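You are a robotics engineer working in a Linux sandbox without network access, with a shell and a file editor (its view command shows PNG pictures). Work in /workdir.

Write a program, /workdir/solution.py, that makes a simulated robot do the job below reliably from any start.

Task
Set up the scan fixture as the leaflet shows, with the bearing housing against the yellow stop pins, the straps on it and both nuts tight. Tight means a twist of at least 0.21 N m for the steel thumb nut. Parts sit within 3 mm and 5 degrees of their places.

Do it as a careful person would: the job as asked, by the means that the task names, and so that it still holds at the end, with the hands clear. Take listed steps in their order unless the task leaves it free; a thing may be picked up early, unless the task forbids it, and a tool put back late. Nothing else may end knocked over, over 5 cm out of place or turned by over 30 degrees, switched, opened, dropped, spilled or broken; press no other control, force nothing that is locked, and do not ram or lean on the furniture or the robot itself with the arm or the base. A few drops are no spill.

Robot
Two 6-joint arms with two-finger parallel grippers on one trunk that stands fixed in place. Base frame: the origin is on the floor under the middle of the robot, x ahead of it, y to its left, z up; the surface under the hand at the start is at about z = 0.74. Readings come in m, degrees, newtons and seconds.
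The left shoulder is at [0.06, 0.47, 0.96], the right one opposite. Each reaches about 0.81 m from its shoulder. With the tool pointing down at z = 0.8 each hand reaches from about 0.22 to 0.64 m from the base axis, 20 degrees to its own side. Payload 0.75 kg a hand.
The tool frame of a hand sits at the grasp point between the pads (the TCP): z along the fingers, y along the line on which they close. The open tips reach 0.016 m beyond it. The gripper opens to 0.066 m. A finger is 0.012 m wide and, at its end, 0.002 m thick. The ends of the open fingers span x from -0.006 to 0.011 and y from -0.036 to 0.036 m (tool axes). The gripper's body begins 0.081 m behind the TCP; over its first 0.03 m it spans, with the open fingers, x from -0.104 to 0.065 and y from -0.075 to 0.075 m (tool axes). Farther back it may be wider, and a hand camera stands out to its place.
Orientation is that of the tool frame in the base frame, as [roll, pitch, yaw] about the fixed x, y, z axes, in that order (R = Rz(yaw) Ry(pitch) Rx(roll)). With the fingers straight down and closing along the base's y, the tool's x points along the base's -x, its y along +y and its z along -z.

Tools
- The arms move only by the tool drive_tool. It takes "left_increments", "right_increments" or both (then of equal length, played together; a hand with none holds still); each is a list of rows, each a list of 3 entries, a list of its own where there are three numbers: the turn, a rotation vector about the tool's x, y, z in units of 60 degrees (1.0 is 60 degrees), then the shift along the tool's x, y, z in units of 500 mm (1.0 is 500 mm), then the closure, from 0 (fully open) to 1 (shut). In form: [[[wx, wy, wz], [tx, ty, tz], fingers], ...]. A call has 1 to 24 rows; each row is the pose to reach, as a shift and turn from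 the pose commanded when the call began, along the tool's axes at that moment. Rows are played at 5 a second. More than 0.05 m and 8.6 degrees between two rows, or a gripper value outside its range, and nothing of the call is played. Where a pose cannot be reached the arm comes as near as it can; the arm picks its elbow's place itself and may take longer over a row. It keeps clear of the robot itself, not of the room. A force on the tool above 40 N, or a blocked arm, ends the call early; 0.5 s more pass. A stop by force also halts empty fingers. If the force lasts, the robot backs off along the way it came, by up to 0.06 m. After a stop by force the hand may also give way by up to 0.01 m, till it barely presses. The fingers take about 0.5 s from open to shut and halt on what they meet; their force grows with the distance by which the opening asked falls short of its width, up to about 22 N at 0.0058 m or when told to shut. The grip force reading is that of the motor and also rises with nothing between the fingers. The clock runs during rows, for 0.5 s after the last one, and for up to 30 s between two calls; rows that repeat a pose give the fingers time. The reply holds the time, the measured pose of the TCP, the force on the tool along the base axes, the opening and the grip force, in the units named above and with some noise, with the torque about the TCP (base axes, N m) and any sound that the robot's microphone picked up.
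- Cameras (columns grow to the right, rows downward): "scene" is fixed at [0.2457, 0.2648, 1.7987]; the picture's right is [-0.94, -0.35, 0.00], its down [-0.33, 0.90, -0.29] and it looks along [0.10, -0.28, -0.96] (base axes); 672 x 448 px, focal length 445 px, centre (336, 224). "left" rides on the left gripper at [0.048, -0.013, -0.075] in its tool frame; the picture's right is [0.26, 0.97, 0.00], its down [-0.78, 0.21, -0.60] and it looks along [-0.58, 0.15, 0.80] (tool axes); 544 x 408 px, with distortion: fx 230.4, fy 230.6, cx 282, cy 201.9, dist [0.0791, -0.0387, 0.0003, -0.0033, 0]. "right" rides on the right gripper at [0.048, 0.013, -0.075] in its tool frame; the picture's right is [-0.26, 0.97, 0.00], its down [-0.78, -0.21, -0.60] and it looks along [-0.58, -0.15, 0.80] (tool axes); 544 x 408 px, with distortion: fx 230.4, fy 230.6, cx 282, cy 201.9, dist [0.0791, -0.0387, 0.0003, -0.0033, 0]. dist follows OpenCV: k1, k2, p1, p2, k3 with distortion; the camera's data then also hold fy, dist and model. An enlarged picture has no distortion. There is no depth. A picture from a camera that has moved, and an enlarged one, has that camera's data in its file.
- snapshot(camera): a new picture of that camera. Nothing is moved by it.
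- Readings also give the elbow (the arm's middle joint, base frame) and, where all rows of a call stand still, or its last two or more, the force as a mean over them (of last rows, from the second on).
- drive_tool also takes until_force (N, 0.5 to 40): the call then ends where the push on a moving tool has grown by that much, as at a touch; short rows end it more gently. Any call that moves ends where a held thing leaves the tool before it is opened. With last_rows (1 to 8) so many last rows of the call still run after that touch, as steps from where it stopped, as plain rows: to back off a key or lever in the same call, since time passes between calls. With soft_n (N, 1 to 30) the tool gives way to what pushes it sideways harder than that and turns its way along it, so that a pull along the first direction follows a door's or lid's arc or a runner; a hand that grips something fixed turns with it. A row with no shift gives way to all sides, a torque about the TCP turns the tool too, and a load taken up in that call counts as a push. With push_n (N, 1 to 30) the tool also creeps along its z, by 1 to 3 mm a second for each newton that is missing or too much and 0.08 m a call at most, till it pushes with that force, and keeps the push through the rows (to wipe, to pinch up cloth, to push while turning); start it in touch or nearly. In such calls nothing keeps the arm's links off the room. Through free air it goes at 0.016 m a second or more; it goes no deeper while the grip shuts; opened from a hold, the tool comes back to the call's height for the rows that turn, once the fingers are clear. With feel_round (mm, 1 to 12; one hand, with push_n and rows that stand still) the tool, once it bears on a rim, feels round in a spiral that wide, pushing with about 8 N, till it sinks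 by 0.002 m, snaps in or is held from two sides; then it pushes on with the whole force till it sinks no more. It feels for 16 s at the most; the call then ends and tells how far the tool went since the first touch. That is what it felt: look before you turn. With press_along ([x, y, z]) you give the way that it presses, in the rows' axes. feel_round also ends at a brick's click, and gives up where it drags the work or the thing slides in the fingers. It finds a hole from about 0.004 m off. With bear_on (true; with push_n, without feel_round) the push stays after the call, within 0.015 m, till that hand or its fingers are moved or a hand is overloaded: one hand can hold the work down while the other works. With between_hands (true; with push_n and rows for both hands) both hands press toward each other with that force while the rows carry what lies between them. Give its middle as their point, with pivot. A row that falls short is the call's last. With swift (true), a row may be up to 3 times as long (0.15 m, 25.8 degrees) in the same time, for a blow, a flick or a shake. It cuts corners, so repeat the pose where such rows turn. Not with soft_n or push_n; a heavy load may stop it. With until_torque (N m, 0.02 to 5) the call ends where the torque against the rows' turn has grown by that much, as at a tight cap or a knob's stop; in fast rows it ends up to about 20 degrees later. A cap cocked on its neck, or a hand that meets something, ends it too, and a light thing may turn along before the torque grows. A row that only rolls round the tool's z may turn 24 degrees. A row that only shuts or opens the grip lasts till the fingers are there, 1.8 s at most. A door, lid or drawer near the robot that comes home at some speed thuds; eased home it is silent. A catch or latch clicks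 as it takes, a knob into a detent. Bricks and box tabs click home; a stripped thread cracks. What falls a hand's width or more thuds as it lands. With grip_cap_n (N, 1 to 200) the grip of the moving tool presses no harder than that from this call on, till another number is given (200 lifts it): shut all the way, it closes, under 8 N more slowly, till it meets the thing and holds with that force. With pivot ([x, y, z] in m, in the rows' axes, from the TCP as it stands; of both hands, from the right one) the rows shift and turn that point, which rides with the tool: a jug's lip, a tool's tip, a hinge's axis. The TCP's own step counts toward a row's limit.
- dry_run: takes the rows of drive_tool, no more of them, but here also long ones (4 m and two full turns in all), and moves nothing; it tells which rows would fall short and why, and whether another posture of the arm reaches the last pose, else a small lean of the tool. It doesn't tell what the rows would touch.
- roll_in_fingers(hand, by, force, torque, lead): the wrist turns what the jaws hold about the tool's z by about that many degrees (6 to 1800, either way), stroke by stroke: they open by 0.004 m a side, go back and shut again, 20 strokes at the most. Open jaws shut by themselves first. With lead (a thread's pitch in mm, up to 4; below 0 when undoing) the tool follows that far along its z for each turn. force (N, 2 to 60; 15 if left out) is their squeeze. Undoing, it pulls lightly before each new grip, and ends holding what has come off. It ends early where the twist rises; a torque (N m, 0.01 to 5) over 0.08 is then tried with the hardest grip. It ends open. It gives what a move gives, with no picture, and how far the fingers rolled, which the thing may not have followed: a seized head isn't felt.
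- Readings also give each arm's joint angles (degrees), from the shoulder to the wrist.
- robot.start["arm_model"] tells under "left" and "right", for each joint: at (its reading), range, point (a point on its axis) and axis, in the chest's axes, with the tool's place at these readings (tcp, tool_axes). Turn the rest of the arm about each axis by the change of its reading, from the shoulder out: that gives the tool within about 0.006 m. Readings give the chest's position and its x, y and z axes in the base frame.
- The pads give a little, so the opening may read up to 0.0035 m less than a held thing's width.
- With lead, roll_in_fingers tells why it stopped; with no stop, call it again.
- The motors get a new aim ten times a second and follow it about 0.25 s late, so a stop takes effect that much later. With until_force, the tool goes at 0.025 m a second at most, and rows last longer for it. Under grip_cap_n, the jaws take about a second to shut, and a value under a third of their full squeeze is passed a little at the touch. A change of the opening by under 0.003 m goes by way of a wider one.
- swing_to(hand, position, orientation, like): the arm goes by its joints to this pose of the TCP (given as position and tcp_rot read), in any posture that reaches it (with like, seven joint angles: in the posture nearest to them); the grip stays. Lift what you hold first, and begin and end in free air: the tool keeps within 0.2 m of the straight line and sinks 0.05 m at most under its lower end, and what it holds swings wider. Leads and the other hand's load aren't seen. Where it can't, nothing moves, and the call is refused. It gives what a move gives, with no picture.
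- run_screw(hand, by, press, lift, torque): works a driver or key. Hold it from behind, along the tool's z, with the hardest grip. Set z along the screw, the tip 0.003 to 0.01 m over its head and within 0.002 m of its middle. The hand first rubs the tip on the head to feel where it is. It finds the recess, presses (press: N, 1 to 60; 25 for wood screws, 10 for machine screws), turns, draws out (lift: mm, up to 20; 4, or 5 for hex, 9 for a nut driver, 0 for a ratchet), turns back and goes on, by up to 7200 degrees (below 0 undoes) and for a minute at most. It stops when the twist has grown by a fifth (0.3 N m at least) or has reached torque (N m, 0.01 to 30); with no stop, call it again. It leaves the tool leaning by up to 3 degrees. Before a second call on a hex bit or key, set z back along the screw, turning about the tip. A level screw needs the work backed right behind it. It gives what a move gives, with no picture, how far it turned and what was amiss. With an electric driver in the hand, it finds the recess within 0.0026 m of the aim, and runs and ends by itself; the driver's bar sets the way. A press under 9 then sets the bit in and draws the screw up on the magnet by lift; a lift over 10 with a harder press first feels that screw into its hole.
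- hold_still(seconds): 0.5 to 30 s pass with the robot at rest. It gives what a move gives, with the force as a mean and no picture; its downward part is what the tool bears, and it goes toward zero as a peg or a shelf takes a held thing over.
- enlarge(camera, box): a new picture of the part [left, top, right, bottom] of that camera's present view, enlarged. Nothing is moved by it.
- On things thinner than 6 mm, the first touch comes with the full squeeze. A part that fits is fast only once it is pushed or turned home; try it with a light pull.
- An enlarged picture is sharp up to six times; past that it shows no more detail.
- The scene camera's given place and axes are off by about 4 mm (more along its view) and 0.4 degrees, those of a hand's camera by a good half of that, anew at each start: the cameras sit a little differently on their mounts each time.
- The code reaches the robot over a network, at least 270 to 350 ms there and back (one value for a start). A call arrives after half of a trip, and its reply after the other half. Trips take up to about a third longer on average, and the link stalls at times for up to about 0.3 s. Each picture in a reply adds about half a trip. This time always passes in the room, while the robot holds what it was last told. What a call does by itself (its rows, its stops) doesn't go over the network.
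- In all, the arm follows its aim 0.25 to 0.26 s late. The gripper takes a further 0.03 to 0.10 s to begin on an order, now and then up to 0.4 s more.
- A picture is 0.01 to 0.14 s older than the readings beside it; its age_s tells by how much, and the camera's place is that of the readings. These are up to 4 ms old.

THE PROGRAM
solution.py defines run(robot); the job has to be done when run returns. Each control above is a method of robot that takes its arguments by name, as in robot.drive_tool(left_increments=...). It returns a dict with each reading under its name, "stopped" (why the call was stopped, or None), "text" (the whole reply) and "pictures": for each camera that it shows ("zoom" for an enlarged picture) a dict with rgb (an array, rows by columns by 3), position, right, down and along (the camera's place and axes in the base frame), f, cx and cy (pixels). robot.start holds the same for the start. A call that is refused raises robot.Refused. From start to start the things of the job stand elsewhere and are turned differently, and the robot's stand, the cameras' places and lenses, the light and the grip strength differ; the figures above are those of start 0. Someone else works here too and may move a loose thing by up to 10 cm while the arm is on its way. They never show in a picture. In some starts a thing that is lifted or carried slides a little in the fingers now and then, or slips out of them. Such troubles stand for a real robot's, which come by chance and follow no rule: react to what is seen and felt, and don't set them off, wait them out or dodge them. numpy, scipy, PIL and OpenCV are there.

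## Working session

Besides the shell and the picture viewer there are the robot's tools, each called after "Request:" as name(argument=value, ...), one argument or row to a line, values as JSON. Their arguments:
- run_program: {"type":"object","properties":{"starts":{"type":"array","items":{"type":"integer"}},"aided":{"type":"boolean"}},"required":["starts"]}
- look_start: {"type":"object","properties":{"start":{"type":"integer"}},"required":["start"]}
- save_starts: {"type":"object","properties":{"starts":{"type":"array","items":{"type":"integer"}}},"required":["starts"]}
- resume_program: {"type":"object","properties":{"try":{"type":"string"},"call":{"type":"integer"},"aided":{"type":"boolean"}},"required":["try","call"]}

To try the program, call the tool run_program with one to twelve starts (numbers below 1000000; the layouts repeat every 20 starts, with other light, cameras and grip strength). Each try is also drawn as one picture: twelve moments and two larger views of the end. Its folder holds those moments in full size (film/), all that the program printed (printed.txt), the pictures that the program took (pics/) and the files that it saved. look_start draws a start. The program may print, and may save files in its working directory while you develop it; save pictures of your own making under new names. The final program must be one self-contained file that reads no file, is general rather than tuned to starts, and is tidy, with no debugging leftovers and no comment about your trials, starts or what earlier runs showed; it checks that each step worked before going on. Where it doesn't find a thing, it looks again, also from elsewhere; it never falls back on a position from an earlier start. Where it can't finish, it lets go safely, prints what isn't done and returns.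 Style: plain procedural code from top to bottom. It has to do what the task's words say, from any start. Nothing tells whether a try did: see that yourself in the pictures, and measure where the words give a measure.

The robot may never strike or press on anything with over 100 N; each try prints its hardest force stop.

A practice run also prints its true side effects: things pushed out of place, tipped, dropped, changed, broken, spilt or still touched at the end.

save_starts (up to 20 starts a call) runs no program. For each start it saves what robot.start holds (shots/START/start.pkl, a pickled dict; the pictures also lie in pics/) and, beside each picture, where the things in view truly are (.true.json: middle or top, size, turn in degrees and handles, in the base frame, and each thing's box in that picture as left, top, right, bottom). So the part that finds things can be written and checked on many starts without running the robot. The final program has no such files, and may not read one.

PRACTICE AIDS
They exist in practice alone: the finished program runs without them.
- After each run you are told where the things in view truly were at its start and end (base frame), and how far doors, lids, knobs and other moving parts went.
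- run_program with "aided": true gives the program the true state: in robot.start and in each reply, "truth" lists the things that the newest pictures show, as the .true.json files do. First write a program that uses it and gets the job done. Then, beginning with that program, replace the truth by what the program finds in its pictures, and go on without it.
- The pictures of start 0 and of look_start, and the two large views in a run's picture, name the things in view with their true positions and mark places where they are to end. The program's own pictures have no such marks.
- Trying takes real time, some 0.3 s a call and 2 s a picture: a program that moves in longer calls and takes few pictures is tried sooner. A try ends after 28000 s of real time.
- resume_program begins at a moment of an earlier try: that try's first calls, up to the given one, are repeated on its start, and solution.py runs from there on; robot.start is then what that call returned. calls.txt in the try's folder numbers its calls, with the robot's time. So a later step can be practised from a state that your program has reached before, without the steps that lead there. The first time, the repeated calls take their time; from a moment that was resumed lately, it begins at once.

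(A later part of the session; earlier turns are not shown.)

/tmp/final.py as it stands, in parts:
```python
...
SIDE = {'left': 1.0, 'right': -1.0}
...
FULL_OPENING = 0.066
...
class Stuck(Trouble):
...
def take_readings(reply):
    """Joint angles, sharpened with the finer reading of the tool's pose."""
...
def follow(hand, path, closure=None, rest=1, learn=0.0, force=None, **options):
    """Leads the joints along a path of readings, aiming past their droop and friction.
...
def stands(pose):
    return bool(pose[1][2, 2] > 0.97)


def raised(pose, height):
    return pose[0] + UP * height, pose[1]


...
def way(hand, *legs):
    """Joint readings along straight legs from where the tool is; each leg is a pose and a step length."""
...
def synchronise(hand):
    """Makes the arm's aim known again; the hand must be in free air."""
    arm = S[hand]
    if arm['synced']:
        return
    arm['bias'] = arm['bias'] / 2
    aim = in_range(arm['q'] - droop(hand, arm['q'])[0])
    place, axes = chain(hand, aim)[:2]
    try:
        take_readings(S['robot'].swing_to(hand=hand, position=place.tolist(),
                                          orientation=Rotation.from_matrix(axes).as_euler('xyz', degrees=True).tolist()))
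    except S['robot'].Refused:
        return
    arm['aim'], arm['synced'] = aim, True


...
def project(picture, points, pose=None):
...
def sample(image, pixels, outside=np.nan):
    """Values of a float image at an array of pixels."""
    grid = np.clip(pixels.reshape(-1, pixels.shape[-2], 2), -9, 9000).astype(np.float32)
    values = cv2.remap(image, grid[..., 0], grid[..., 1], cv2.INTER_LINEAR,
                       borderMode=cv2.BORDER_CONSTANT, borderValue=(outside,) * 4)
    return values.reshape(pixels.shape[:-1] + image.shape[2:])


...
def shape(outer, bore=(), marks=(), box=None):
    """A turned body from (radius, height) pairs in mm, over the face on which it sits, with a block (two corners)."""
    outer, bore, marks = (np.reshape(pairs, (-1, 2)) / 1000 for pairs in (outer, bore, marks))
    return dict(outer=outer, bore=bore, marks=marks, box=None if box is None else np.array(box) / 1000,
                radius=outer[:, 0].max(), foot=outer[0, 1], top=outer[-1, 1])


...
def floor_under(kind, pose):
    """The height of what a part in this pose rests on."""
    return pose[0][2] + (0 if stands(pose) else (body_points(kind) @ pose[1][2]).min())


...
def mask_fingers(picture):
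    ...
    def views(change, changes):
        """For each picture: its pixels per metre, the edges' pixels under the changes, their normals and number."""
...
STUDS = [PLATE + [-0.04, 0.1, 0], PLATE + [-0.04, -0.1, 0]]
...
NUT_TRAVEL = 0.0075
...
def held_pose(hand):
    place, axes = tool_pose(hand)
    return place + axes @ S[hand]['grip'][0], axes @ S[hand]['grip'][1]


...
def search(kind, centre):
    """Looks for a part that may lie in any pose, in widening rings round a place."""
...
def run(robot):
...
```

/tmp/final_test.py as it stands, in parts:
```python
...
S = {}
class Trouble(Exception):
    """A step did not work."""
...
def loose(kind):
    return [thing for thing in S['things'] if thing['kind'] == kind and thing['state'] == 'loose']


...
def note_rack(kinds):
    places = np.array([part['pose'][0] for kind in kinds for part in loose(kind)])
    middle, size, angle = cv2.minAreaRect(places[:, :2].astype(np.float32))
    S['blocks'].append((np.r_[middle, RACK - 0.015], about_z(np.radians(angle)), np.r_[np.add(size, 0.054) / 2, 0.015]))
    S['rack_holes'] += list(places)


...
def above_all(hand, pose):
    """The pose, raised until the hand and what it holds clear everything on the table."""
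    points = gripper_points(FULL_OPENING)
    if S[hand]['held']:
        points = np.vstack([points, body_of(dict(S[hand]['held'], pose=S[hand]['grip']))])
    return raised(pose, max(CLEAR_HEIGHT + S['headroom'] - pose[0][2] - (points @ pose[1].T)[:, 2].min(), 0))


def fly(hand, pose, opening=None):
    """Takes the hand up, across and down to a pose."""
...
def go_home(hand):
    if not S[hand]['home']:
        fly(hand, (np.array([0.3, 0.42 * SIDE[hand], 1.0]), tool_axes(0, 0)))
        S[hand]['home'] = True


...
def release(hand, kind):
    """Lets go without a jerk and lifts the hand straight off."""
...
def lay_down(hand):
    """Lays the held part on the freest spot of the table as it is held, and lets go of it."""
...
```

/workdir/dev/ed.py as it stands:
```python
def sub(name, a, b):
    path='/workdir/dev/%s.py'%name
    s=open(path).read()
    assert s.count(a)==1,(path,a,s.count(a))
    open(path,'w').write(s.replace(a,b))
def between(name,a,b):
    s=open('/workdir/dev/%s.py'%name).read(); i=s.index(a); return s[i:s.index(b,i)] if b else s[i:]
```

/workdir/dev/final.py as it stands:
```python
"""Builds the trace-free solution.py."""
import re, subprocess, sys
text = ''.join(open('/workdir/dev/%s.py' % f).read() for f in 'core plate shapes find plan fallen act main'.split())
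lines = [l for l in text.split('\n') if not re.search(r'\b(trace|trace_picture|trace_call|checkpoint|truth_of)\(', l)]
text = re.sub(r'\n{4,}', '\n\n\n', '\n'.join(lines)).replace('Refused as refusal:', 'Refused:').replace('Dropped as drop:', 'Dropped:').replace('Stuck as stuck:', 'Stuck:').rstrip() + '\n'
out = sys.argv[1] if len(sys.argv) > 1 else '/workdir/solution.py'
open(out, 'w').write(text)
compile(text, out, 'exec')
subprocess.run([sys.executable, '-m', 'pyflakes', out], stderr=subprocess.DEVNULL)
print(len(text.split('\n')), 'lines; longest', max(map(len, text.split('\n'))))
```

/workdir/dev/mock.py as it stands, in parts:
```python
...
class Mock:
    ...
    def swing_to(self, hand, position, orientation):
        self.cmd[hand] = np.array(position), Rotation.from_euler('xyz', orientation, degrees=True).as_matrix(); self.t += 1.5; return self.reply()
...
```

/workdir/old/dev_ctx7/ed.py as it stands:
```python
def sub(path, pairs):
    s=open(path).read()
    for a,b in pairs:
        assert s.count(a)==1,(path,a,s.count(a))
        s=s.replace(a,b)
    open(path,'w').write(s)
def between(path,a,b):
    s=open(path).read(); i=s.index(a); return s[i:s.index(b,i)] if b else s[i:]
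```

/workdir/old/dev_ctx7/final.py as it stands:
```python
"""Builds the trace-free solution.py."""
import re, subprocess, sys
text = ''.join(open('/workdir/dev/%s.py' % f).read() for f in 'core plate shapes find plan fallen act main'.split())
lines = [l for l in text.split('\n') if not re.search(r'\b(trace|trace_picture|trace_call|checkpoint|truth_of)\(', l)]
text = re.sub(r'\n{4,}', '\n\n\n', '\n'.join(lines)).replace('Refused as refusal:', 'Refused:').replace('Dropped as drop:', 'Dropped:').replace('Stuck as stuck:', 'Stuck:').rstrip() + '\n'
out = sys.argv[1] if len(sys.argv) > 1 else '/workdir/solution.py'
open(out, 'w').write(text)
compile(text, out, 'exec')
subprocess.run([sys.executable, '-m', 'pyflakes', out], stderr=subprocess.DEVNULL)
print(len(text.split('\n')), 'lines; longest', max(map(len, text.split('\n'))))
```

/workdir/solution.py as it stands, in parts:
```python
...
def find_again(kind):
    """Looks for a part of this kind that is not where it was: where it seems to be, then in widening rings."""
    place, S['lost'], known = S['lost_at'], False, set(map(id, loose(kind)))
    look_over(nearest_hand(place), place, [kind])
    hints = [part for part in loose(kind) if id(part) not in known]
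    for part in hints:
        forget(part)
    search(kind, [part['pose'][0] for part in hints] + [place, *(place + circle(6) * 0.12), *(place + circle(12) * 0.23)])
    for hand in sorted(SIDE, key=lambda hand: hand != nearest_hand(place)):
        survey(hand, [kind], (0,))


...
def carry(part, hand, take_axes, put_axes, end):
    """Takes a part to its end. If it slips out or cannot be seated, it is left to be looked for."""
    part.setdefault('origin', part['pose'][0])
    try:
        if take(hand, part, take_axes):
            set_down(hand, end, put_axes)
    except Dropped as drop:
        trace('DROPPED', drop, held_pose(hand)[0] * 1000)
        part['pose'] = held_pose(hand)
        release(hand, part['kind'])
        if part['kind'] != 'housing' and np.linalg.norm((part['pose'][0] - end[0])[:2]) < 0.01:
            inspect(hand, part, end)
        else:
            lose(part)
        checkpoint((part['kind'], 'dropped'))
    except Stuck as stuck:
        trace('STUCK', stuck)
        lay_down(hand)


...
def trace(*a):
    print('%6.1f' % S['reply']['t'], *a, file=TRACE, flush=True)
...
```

View /tmp/hidden.png

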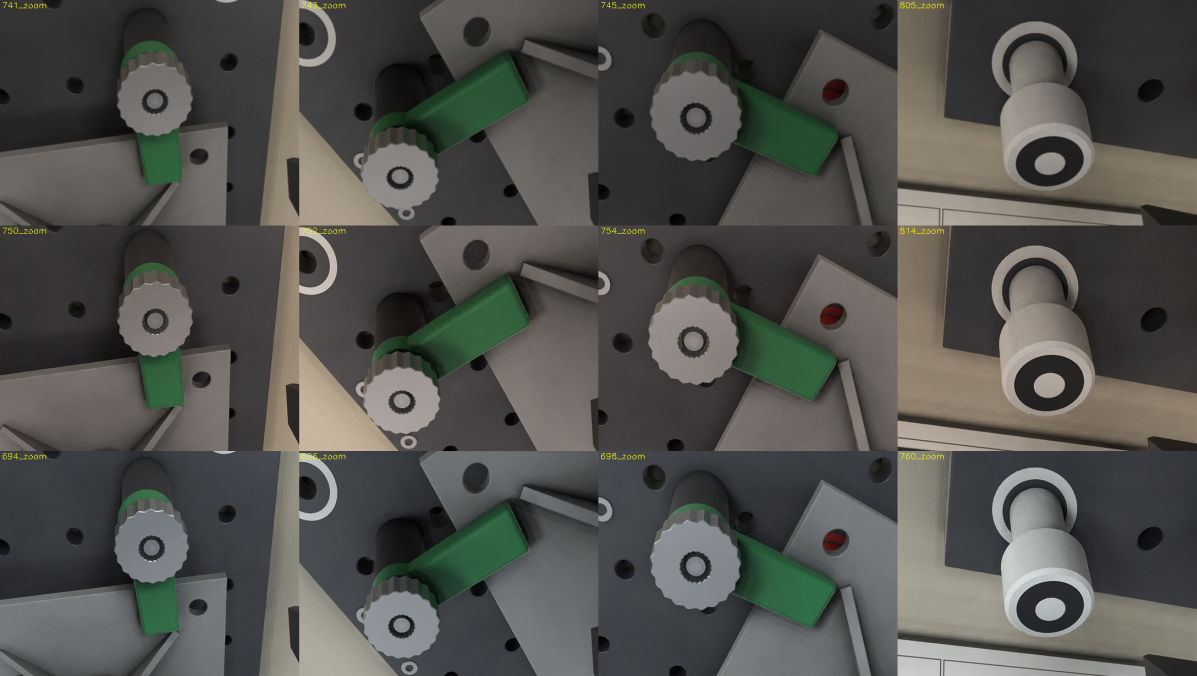

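```bash
cd /workdir/dev && cp -r /workdir/dev /workdir/old/dev_ctx9 && python - <<'E'
from ed import *
sub('plan', """    places = np.array([part['pose'][0] for kind in kinds for part in loose(kind)])
""", """    places = np.array([part['pose'][0] for kind in kinds for part in loose(kind)])
    if not len(places):
        raise Trouble('the rack with the %ss and %ss cannot be found' % kinds)
""")
sub('act', """        if S[hand]['held']:
            lay_down(hand)
        go_home(hand)
""", """        if S[hand]['held']:
            lay_down(hand)
        elif S[hand]['closure'] == 1 and S[hand]['opening'] > 0.006:
            release(hand, 'nut')
        go_home(hand)
""")
E
cd /workdir && python dev/final.py /tmp/final_test.py && cat > dev/lint.py <<'E'
import ast, sys, builtins, collections, symtable, re
src = open(sys.argv[1]).read(); tree = ast.parse(src)
loads = collections.Counter(n.id for n in ast.walk(tree) if isinstance(n, ast.Name) and isinstance(n.ctx, ast.Load))
top = []
for n in tree.body:
    if isinstance(n, (ast.FunctionDef, ast.ClassDef)): top.append(n.name)
    elif isinstance(n, ast.Assign): top += [x.id for t in n.targets for x in ast.walk(t) if isinstance(x, ast.Name) and isinstance(x.ctx, ast.Store)]
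    elif isinstance(n, (ast.Import, ast.ImportFrom)): top += [a.asname or a.name for a in n.names]
print('unused top:', [t for t in top if not loads[t]], 'twice:', [t for t, c in collections.Counter(top).items() if c > 1])
def walk(t):
    for s in t.get_symbols():
        if s.is_global() and s.is_referenced() and s.get_name() not in top and not hasattr(builtins, s.get_name()): print('undefined', t.get_name(), s.get_name())
    for c in t.get_children(): walk(c)
walk(symtable.symtable(src, 'x', 'exec'))
for f in ast.walk(tree):
    if isinstance(f, ast.FunctionDef):
        st = {n.id for n in ast.walk(f) if isinstance(n, ast.Name) and isinstance(n.ctx, ast.Store)} | {a.arg for a in f.args.args}
        ld = {n.id for n in ast.walk(f) if isinstance(n, ast.Name) and isinstance(n.ctx, ast.Load)}
        if st - ld - {'_'}: print('unused in', f.name, st - ld - {'_'})
        shadow = st & set(top)
        if shadow: print('shadows in', f.name, shadow)
print('long lines', [i + 1 for i, l in enumerate(src.split('\n')) if len(l) > 120])
print(re.findall(r'.*(?:truth|trace|debug|start \d|open\(|pickle|sleep).*', src))
E
python dev/lint.py /tmp/final_test.py
```

```text
1979 lines; longest 128
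unused top: ['run'] twice: []
undefined top row
undefined top column
undefined top cell
undefined top low
undefined top high
shadows in match_plate {'way'}
shadows in fit_plate {'fit', 'hole'}
shadows in learn_from_plate {'fit'}
shadows in green_bar {'face'}
shadows in looks_right {'face'}
shadows in plan_nudge {'way'}
shadows in likely_poses {'way'}
shadows in find_housing {'fit'}
shadows in landing {'way'}
shadows in merit {'way'}
long lines [209, 267, 309, 403, 531, 555, 569, 597, 611, 729, 798, 950, 1002, 1022, 1037, 1069, 1091, 1156, 1171, 1196, 1213, 1223, 1224, 1246, 1261, 1316, 1458, 1648, 1710]
[]
```

```bash
cd /workdir/dev && for f in core plate shapes find plan fallen act main e12; do sed -i -E 's/\bway\(/path_through(/g; s/(^|[^._a-z])fit\(/\1install(/g; s/\bface\(/aim_camera(/g; s/\bhole\(/hole_at(/g' $f.py; done; diff <(cat ../old/dev_ctx9/{core,plate,shapes,find,plan,fallen,act,main}.py) <(cat {core,plate,shapes,find,plan,fallen,act,main}.py) | grep '^>' | wc -l; cd /workdir && python dev/final.py /tmp/final_a.py && python dev/lint.py /tmp/final_a.py && awk 'length>120 {print NR": "$0}' /tmp/final_a.py
```

```text
24
1979 lines; longest 128
unused top: ['run'] twice: []
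undefined top row
undefined top column
undefined top cell
undefined top low
undefined top high
long lines [209, 267, 309, 403, 531, 555, 569, 597, 611, 729, 798, 950, 1002, 1022, 1037, 1069, 1091, 1156, 1171, 1196, 1213, 1223, 1224, 1246, 1261, 1316, 1355, 1458, 1648, 1710]
[]
209:         rows = [np.round([np.degrees(rotvec(axes.T @ r)) / 60, axes.T @ (p - place) / 0.5], 7).tolist() + [arm['closure']]
267:     """Joint readings for a pose, with the fingers turned down as far as it takes to keep the wrist from straightening."""
309:                                           orientation=Rotation.from_matrix(axes).as_euler('xyz', degrees=True).tolist()))
403:     picture['fingers'] = mask_fingers(picture) if picture['camera'] in SIDE else np.zeros(picture['rgb'].shape[:2], bool)
531:             lambda c: np.r_[((rim_pixels(c) - edges) * normal).sum(1)[good], c[:3] / 0.02, c[3:6] / 0.05, c[6:] / 0.002],
555:         gaps = [weight @ pose_gap(camera_pose(hand, q, errors, torques), pose) for q, torques, pose, weight in arm['views']]
569:                 lines=np.array(lines) / 1000, rough=rough / 1000, radius=outer[:, 0].max(), foot=outer[0, 1], top=outer[-1, 1])
597: BODY = np.array([[(-30, -75, -111), (35, 75, -81)], [(35, -28, -111), (65, 28, -78)], [(-104, -30, -160), (-30, 30, -90)]])
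611:         slices.append(block((low - margin, -margin, z + margin), (high + margin, thick + margin, z + margin), 6 - z / 10))
729:     """The part's edge points that the picture can show, their normals in it, and their number with nothing in the way."""
798:         for picture, scale, pixels, normals, count in views(change, np.vstack([change, change + np.diag(spread) * 1e-3])):
950:     steps += [('nut', upright(stud + UP * (SHAPES['sleeve']['top'] + SHAPES['strap']['top'] + NUT_TRAVEL))) for stud in STUDS]
1002:     """How far points over this floor are from all things but the part, and from the sides of the plate and the racks."""
1022:     return raised((place, axes), max(floor_under(kind, pose) + 0.001 + abs(axes[2, 1]) * opening_for(kind) / 2 - tips, 0))
1037:     """What speaks against gripping the part in this pose with these axes; infinite if it can't be done within the bound."""
1069:     """The cost and the tool axes for a grip given in the part's frame; a round part may be turned about its own axis."""
1091:         askew = np.radians([0] + [10, -10, 20, -20] * stands(start) + [30, -30, 40, -40] * (stands(start) and not final))
1156:         across = abs(way @ axis) - 0.4 * way @ axis if part['kind'] == 'strap' else 0.5 * np.linalg.norm(np.cross(way, axis))
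1171:             choices += [(hand, (tip - axes @ [0.003, 0, 0.016] - UP * 0.005, axes), top + way * 0.025 - tip, worth + bonus)
1196:         return [(rot(UP * yaw) @ rot(tilt), 0) for yaw in yaws for tilt in ((0, 0, 0), (0, 0.4, 0), (0, -0.4, 0), (1.57, 0, 0))]
1213:     """For each way to lie, how well the part's outline falls on edges round the middle, where best, and in which pose."""
1223:             points, normals, _ = seen_edges(picture, dict(kind=kind, pose=(model, axes)), model[2] + support[0, 2] + depth, [])
1224:             few, scale = slice(None, None, len(points) // 50 + 1), picture['f'] / np.linalg.norm(model - picture['pose'][0])
1246:     values = [sample(picture['image'], project(picture, place + points.reshape(-1, 3) @ axes.T), 0) for picture in pictures]
1261:         light = np.log(np.median(sample(picture['edges'], project(picture, pose[0] + arc @ pose[1].T))[..., 1], 1) ** 2 + 6)
1316: SURVEY_SPOTS = {'left': ((0.40, 0.21), (0.50, 0.27), (0.62, 0.28), (0.40, 0.34), (0.46, 0.12), (0.55, 0.42), (0.32, 0.1)),
1355:         if not follow(hand, path_through(hand, *legs), None if opening is None else 1 - opening / FULL_OPENING, learn=0.3):
1458:     search(kind, [part['pose'][0] for part in hints] + [place, *(place + circle(6) * 0.12), *(place + circle(12) * 0.23)])
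1648:         found = max((locate(pictures, dict(part, pose=raised(pose, height)), spread, floor_under(kind, pose), instead=part)
1710:     """Sets the held housing down against the pins, anew until the readings show it there; dragging would tip the rests."""
```

```bash
cd /workdir/dev && cat > /tmp/wrap.py <<'E'
import re
mods='core plate shapes find plan fallen act'.split()
T={m:open(f'/workdir/dev/{m}.py').read() for m in mods}
def rep(a,b):
    hits=[m for m in mods if a in T[m]]
    assert len(hits)==1 and T[hits[0]].count(a)==1,(a,hits)
    T[hits[0]]=T[hits[0]].replace(a,b)
def brk(a,b,indent):
    rep(a+' '+b,a+'\n'+' '*indent+b)
rep(".tolist() + [arm['closure']]\n                for p, r", ".tolist()\n                + [arm['closure']] for p, r")
rep("Joint readings for a pose, with the fingers turned down as far as it takes to keep the wrist from straightening.","Joint readings for a pose, with the fingers turned down far enough to keep the wrist from straightening.")
rep("""        take_readings(S['robot'].swing_to(hand=hand, position=place.tolist(),
                                          orientation=Rotation.from_matrix(axes).as_euler('xyz', degrees=True).tolist()))""",
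"""        take_readings(S['robot'].swing_to(
            hand=hand, position=place.tolist(),
            orientation=Rotation.from_matrix(axes).as_euler('xyz', degrees=True).tolist()))""")
rep("picture['fingers'] = mask_fingers(picture) if picture['camera'] in SIDE else np.zeros(picture['rgb'].shape[:2], bool)",
    "picture['fingers'] = (mask_fingers(picture) if picture['camera'] in SIDE\n                          else np.zeros(picture['rgb'].shape[:2], bool))")
brk("* normal).sum(1)[good],","c[:3] / 0.02, c[3:6]",28)
brk("errors, torques), pose)","for q, torques, pose, weight in",16)
brk("radius=outer[:, 0].max(),","foot=outer[0, 1]",16)
brk("(65, 28, -78)],","[(-104",17)
brk("z + margin), (high + margin, thick + margin, z + margin),","6 - z / 10",28)
rep("The part's edge points that the picture can show, their normals in it, and their number with nothing in the way.","The part's edge points that the picture can show, their normals in it, and their number in free view.")
rep("in views(change, np.vstack([change, change + np.diag(spread) * 1e-3])):","in views(\n                change, np.vstack([change, change + np.diag(spread) * 1e-3])):")
brk("+ NUT_TRAVEL)))","for stud in STUDS]",14)
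rep("How far points over this floor are from all things but the part, and from the sides of the plate and the racks.","How far points over this floor are from all things but the part, and from the sides of the plate and racks.")
brk("return raised((place, axes),","max(floor_under(kind, pose) + 0.001",18)
rep("What speaks against gripping the part in this pose with these axes; infinite if it can't be done within the bound.","What speaks against gripping the part in this pose with these axes; infinite if that exceeds the bound.")
rep("The cost and the tool axes for a grip given in the part's frame; a round part may be turned about its own axis.","The cost and the tool axes for a grip given in the part's frame; a round part may turn about its own axis.")
brk("[10, -10, 20, -20] * stands(start)","+ [30, -30",28)
rep("across = abs(way @ axis) - 0.4 * way @ axis if part['kind'] == 'strap' else 0.5 * np.linalg.norm(np.cross(way, axis))",
    "across = (abs(way @ axis) - 0.4 * way @ axis if part['kind'] == 'strap'\n                  else 0.5 * np.linalg.norm(np.cross(way, axis)))")
rep("top + way * 0.025 - tip, worth + bonus)\n                        for tip","top + way * 0.025 - tip,\n                         worth + bonus) for tip")
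brk("for yaw in yaws","for tilt in ((0, 0, 0)",16)
rep("For each way to lie, how well the part's outline falls on edges round the middle, where best, and in which pose.","For each way to lie: how well the part's outline falls on edges round the middle, where, and in which pose.")
brk("dict(kind=kind, pose=(model, axes)),","model[2] + support",44)
rep("few, scale = slice(None, None, len(points) // 50 + 1), picture['f'] / np.linalg.norm(model - picture['pose'][0])",
    "few = slice(None, None, len(points) // 50 + 1)\n            scale = picture['f'] / np.linalg.norm(model - picture['pose'][0])")
brk("points.reshape(-1, 3) @ axes.T), 0)","for picture in pictures]",14)
rep("light = np.log(np.median(sample(picture['edges'], project(picture, pose[0] + arc @ pose[1].T))[..., 1], 1) ** 2 + 6)",
    "green = sample(picture['edges'], project(picture, pose[0] + arc @ pose[1].T))[..., 1]\n        light = np.log(np.median(green, 1) ** 2 + 6)")
brk("(0.46, 0.12),","(0.55, 0.42)",25)
rep("        if not follow(hand, path_through(hand, *legs), None if opening is None else 1 - opening / FULL_OPENING, learn=0.3):",
    "        closure = None if opening is None else 1 - opening / FULL_OPENING\n        if not follow(hand, path_through(hand, *legs), closure, learn=0.3):")
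brk("search(kind, [part['pose'][0] for part in hints]","+ [place, *(place",11)
rep("spread, floor_under(kind, pose), instead=part)\n                     for height","spread, floor_under(kind, pose),\n                            instead=part)\n                     for height")
rep("Sets the held housing down against the pins, anew until the readings show it there; dragging would tip the rests.","Sets the held housing down at the pins, anew until the readings show it there; dragging would tip the rests.")
for m in mods: open(f'/workdir/dev/{m}.py','w').write(T[m])
E
python /tmp/wrap.py && cd /workdir && python dev/final.py /tmp/final_b.py && python dev/lint.py /tmp/final_b.py && python - <<'E'
import ast,difflib
a,b=(ast.unparse(ast.parse(open(f).read())).split('\n') for f in('/tmp/final_a.py','/tmp/final_b.py'))
print('\n'.join(l[:170] for l in difflib.unified_diff(a,b,n=0,lineterm='') if not l.startswith('@@') and '"""' not in l))
E
sed -n '/^# -* the nuts/,$p' /tmp/final_b.py
```

```text
2000 lines; longest 120
unused top: ['run'] twice: []
undefined top row
undefined top column
undefined top cell
undefined top low
undefined top high
long lines []
[]
--- 
+++ 
-            few, scale = (slice(None, None, len(points) // 50 + 1), picture['f'] / np.linalg.norm(model - picture['pose'][0]))
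+            few = slice(None, None, len(points) // 50 + 1)
+            scale = picture['f'] / np.linalg.norm(model - picture['pose'][0])
-        light = np.log(np.median(sample(picture['edges'], project(picture, pose[0] + arc @ pose[1].T))[..., 1], 1) ** 2 + 6)
+        green = sample(picture['edges'], project(picture, pose[0] + arc @ pose[1].T))[..., 1]
+        light = np.log(np.median(green, 1) ** 2 + 6)
-        if not follow(hand, path_through(hand, *legs), None if opening is None else 1 - opening / FULL_OPENING, learn=0.3):
+        closure = None if opening is None else 1 - opening / FULL_OPENING
+        if not follow(hand, path_through(hand, *legs), closure, learn=0.3):
# ---------------------------------------------------------------- the nuts

NUT_GRIP = 0.0235
NUT_OPENING = 0.042
STROKE = 2.6
EDGE_GRIP = 0.0045
TIGHT = 0.40


def roll_to(hand, angle, rest=0, **options):
    """Turns the wrist alone until its joint's aim is this angle."""
    return send(hand, [np.r_[S[hand]['aim'][:5], angle]] * (1 + rest), **options)


def twist(hand):
    """The torque with which the hand turns clockwise."""
    return S['reply'][hand + '_wrist_torque'][2]


def nut_pose(hand, seat, angle, aside=0.0):
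    """The tool pose on the nut with the wrist's joint at this angle; the hand leans a little if the reach needs it."""
    for lean in np.radians(np.arange(6)):
        axes = tool_axes(bearing(hand, seat[0]), lean) @ about_z(-SIDE[hand] * angle)
        pose = seat[0] + UP * (NUT_GRIP - 0.012) - axes @ [-aside, 0, 0.012], axes
        if strain(joints_for(hand, *pose)) < 0.65:
            break
    return pose


def grip_nut(hand, seat, angle, aside=0.0):
    """Turns the open hand over the nut and grips it, with its axis on the stud or so far aside along the pads."""
    pose = nut_pose(hand, seat, angle, aside)
    for _ in range(5):
        move(hand, raised(tool_pose(hand), max(pose[0][2] + 0.022 - tool_pose(hand)[0][2], 0)), 0.01)
        synchronise(hand)
        roll_to(hand, joints_for(hand, *pose)[5])
        follow(hand, path_through(hand, (raised(pose, 0.02), 0.005), (pose, 0.005)), learn=0.3)
        if np.abs(settle(hand, pose, 0.0012, 0.0015, 6)).max() < 0.0027:
            if not shut_on(hand, 'nut'):
                raise Dropped('the nut is not between the fingers')
            if tool_pose(hand)[0][2] > pose[0][2] - 0.004:
                return
            set_opening(hand, NUT_OPENING)
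        S[hand]['synced'] = False
    raise Trouble('the hand does not come to rest round the nut')


def run_down(hand, seat, height):
    """Turns a nut that stands so high over its seat, stroke by stroke, until it resists.

    The hand bears on the nut until the thread has drawn it down, and never lets it go higher up than it took it."""
    clockwise = -SIDE[hand]
    for _ in range(14):
        grip_nut(hand, raised(seat, 0.4 * max(height, 0)), -clockwise * STROKE)
        gripped = tool_pose(hand)
        if height > NUT_TRAVEL - 0.0015:
            follow(hand, [S[hand]['q']], force=-8 * UP)
        resists = roll_to(hand, clockwise * STROKE, until_torque=0.12) or twist(hand) > 0.22
        rise = tool_pose(hand)[0][2] - gripped[0][2]
        if rise > 0.0015:
            move(hand, (gripped[0], tool_pose(hand)[1]), 0.002, force=-5 * UP)
        else:
            height -= 0.001
        set_opening(hand, NUT_OPENING)
        if resists:
            return


def pinch_up(hand, seat):
    """Twists the nut with the pads' edges in its knurl, which holds more than their faces. Returns the most torque."""
    twists = [0.0]
    grip_nut(hand, seat, 0, EDGE_GRIP)
    while len(twists) < 8 and twists[-1] < TIGHT + 0.05 and S[hand]['opening'] > 0.0245:
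        roll_to(hand, S[hand]['aim'][5] - SIDE[hand] * np.radians(4), 1)
        twists.append(twist(hand))
    set_opening(hand, NUT_OPENING)
    return max(twists)


def tighten(hand, nut, seat):
    """Screws a nut on its stud down until it has twice borne the torque of a tight nut. Returns whether it is tight."""
    travel(hand, raised(nut_pose(hand, seat, 0), 0.03), NUT_OPENING)
    torques = []
    try:
        while len(torques) < 6 and sum(torque >= TIGHT for torque in torques) < 2:
            if max(torques[-2:], default=0) < 0.2:
                run_down(hand, seat, 0 if torques else nut['pose'][0][2] - seat[0][2])
            torques.append(pinch_up(hand, seat))
    except Dropped:
        pass
    release(hand, 'nut')
    inspect(hand, nut, seat)
    return max(torques, default=0) > TIGHT - 0.07 and nut['match'] >= 0.5 and nut['pose'][0][2] < seat[0][2] + 0.004


def check_strap(hand):
    """Sees that the strap under this hand's nut still points as it should."""
    strap = next(thing for thing in S['things'] if thing['kind'] == 'strap' and nearest_hand(thing['pose'][0]) == hand)
    pictures = views_of(hand, body_of(strap), 0.015)
    found = locate(pictures, strap, [0.002, 0.002, 0.002, 0.04, 0.08, 0.3], strap['pose'][0][2])
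    turn = wrap(yaw_of(found['pose']) - yaw_of(strap['pose']))
    if found['match'] < 0.35 or abs(turn) > np.radians(5.5):
        raise Trouble('the strap has turned under its nut')


# ---------------------------------------------------------------- the job

def carry(part, hand, take_axes, put_axes, end):
    """Takes a part to its end. If it slips out or cannot be seated, it is left to be looked for."""
    part.setdefault('origin', part['pose'][0])
    try:
        if take(hand, part, take_axes):
            set_down(hand, end, put_axes)
    except Dropped:
        part['pose'] = held_pose(hand)
        release(hand, part['kind'])
        if part['kind'] != 'housing' and np.linalg.norm((part['pose'][0] - end[0])[:2]) < 0.01:
            inspect(hand, part, end)
        else:
            lose(part)
    except Stuck:
        lay_down(hand)


def install(kind, seat):
    """Brings a part of this kind to its seat, and returns it."""
    for _ in range(24):
        if S['lost'] or not loose(kind):
            find_again(kind)
        parts = [part for part in loose(kind) if 'fallen' in part or 'origin' in part] or loose(kind)
        if not parts:
            raise Trouble('a %s cannot be found' % kind)
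        if kind == 'housing':
            yaw = yaw_of(parts[0]['pose'])
            seat = upright(seat[0], yaw - wrap(yaw, np.pi / 2))
        route = plan_route(parts, seat)
        if not route:
            if parts[0].get('fallen'):
                nudge(parts[0])
            lose(parts[0])
            continue
        part = route[0]
        carry(*route)
        if part['state'] == 'set' or (part['pose'] is seat and sits(part, seat)):
            part['state'], S['headroom'] = 'set', 0.0
            return part
    raise Trouble('the %s could not be set' % kind)


def fasten(start):
    """Puts a nut on the start of its thread and tightens it; one that comes off or tilts is put on anew."""
    hand, seat, nut = nearest_hand(start[0]), raised(start, -NUT_TRAVEL), install('nut', start)
    for _ in range(4):
        if tighten(hand, nut, seat):
            return check_strap(hand)
        if nut['match'] < 0.5 or (offsets('nut', nut['pose'], start) > [0.003, 0.0025, 0.1]).any():
            nut['state'] = 'loose'
            nut = install('nut', start)
    raise Trouble('the nut does not screw down tight')


def prepare():
    """Calibrates both arms and notes where the parts are."""
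    note_fixed_things()
    for hand in SIDE:
        calibrate_fingers(hand)
    for hand in SIDE:
        calibrate(hand)
        survey(hand, SUPPLIES[hand])
        note_rack(SUPPLIES[hand][:2])
        for part in [part for kind in SUPPLIES[hand][2:] for part in loose(kind)]:
            if block_gaps(part['pose'][0][None] + UP * 0.002).min() < 0.001:
                forget(part)
        survey(hand, SUPPLIES[hand][2:])


def withdraw():
    """Lays down what the hands still hold and takes them clear of the work."""
    for hand in sorted(SIDE, key=lambda hand: S[hand]['home']):
        if S[hand]['held']:
            lay_down(hand)
        elif S[hand]['closure'] == 1 and S[hand]['opening'] > 0.006:
            release(hand, 'nut')
        go_home(hand)


def run(robot):
    begin(robot)
    steps = seats()
    try:
        prepare()
        while steps:
            kind, seat = steps[0]
            if kind == 'nut':
                fasten(seat)
            else:
                install(kind, seat)
            steps.pop(0)
    except (Trouble, robot.Refused) as trouble:
        print('Stopped: %s.' % trouble)
        print('Not done: %s.' % ', '.join('%s at (%.2f, %.2f)' % (kind, *seat[0][:2]) for kind, seat in steps))
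    try:
        withdraw()
    except (Trouble, robot.Refused) as trouble:
        print('Not done: taking the hands clear (%s).' % trouble)
```

```bash
cd /workdir/dev && python - <<'E'
from ed import *
sub('act', """    except Dropped:
        trace('NUT GONE')
        pass
    release(hand, 'nut')
""", """    except Dropped as trouble:
        trace('NUT GONE')
        print('Recovering: %s.' % trouble)
    print('The %s nut has borne %.2f N m, as the wrist reads it.' % (hand, max(torques, default=0)))
    release(hand, 'nut')
""")
sub('act', """    except Dropped as drop:
        trace('DROPPED', drop, held_pose(hand)[0] * 1000)
""", """    except Dropped as trouble:
        trace('DROPPED', trouble, held_pose(hand)[0] * 1000)
        print('Recovering: %s.' % trouble)
""")
sub('act', """    except Stuck as stuck:
        trace('STUCK', stuck)
""", """    except Stuck as trouble:
        trace('STUCK', trouble)
        print('Recovering: %s.' % trouble)
""")
sub('act', """    place, S['lost'], known = S['lost_at'], False, set(map(id, loose(kind)))
""", """    print('Recovering: looking for a %s.' % kind)
    place, S['lost'], known = S['lost_at'], False, set(map(id, loose(kind)))
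""")
sub('main', """            steps.pop(0)
""", """            steps.pop(0)
        print('The fixture is set up.')
""")
sub('main', """def run(robot):
""", """def run(robot):
    \"\"\"Takes the leaflet's steps in their order, and leaves the hands clear whether or not all have worked.\"\"\"
""")
E
cd /workdir && python dev/final.py && python dev/lint.py solution.py | grep -v "undefined top" && cp solution.py old/final_ctx9b.py && time python dev/mock.py 0; md5sum solution.py
```

```text
2006 lines; longest 120
unused top: ['run'] twice: []
long lines []
[]
The left nut has borne 0.50 N m, as the wrist reads it.
The right nut has borne 0.50 N m, as the wrist reads it.
The fixture is set up.
t 1351.3999999999992 min q5 0.27449826211748063
7a374855fc54512e2e95f353f4ef1735  solution.py
real	0m42.759s
user	0m42.249s
sys	0m0.777s
```

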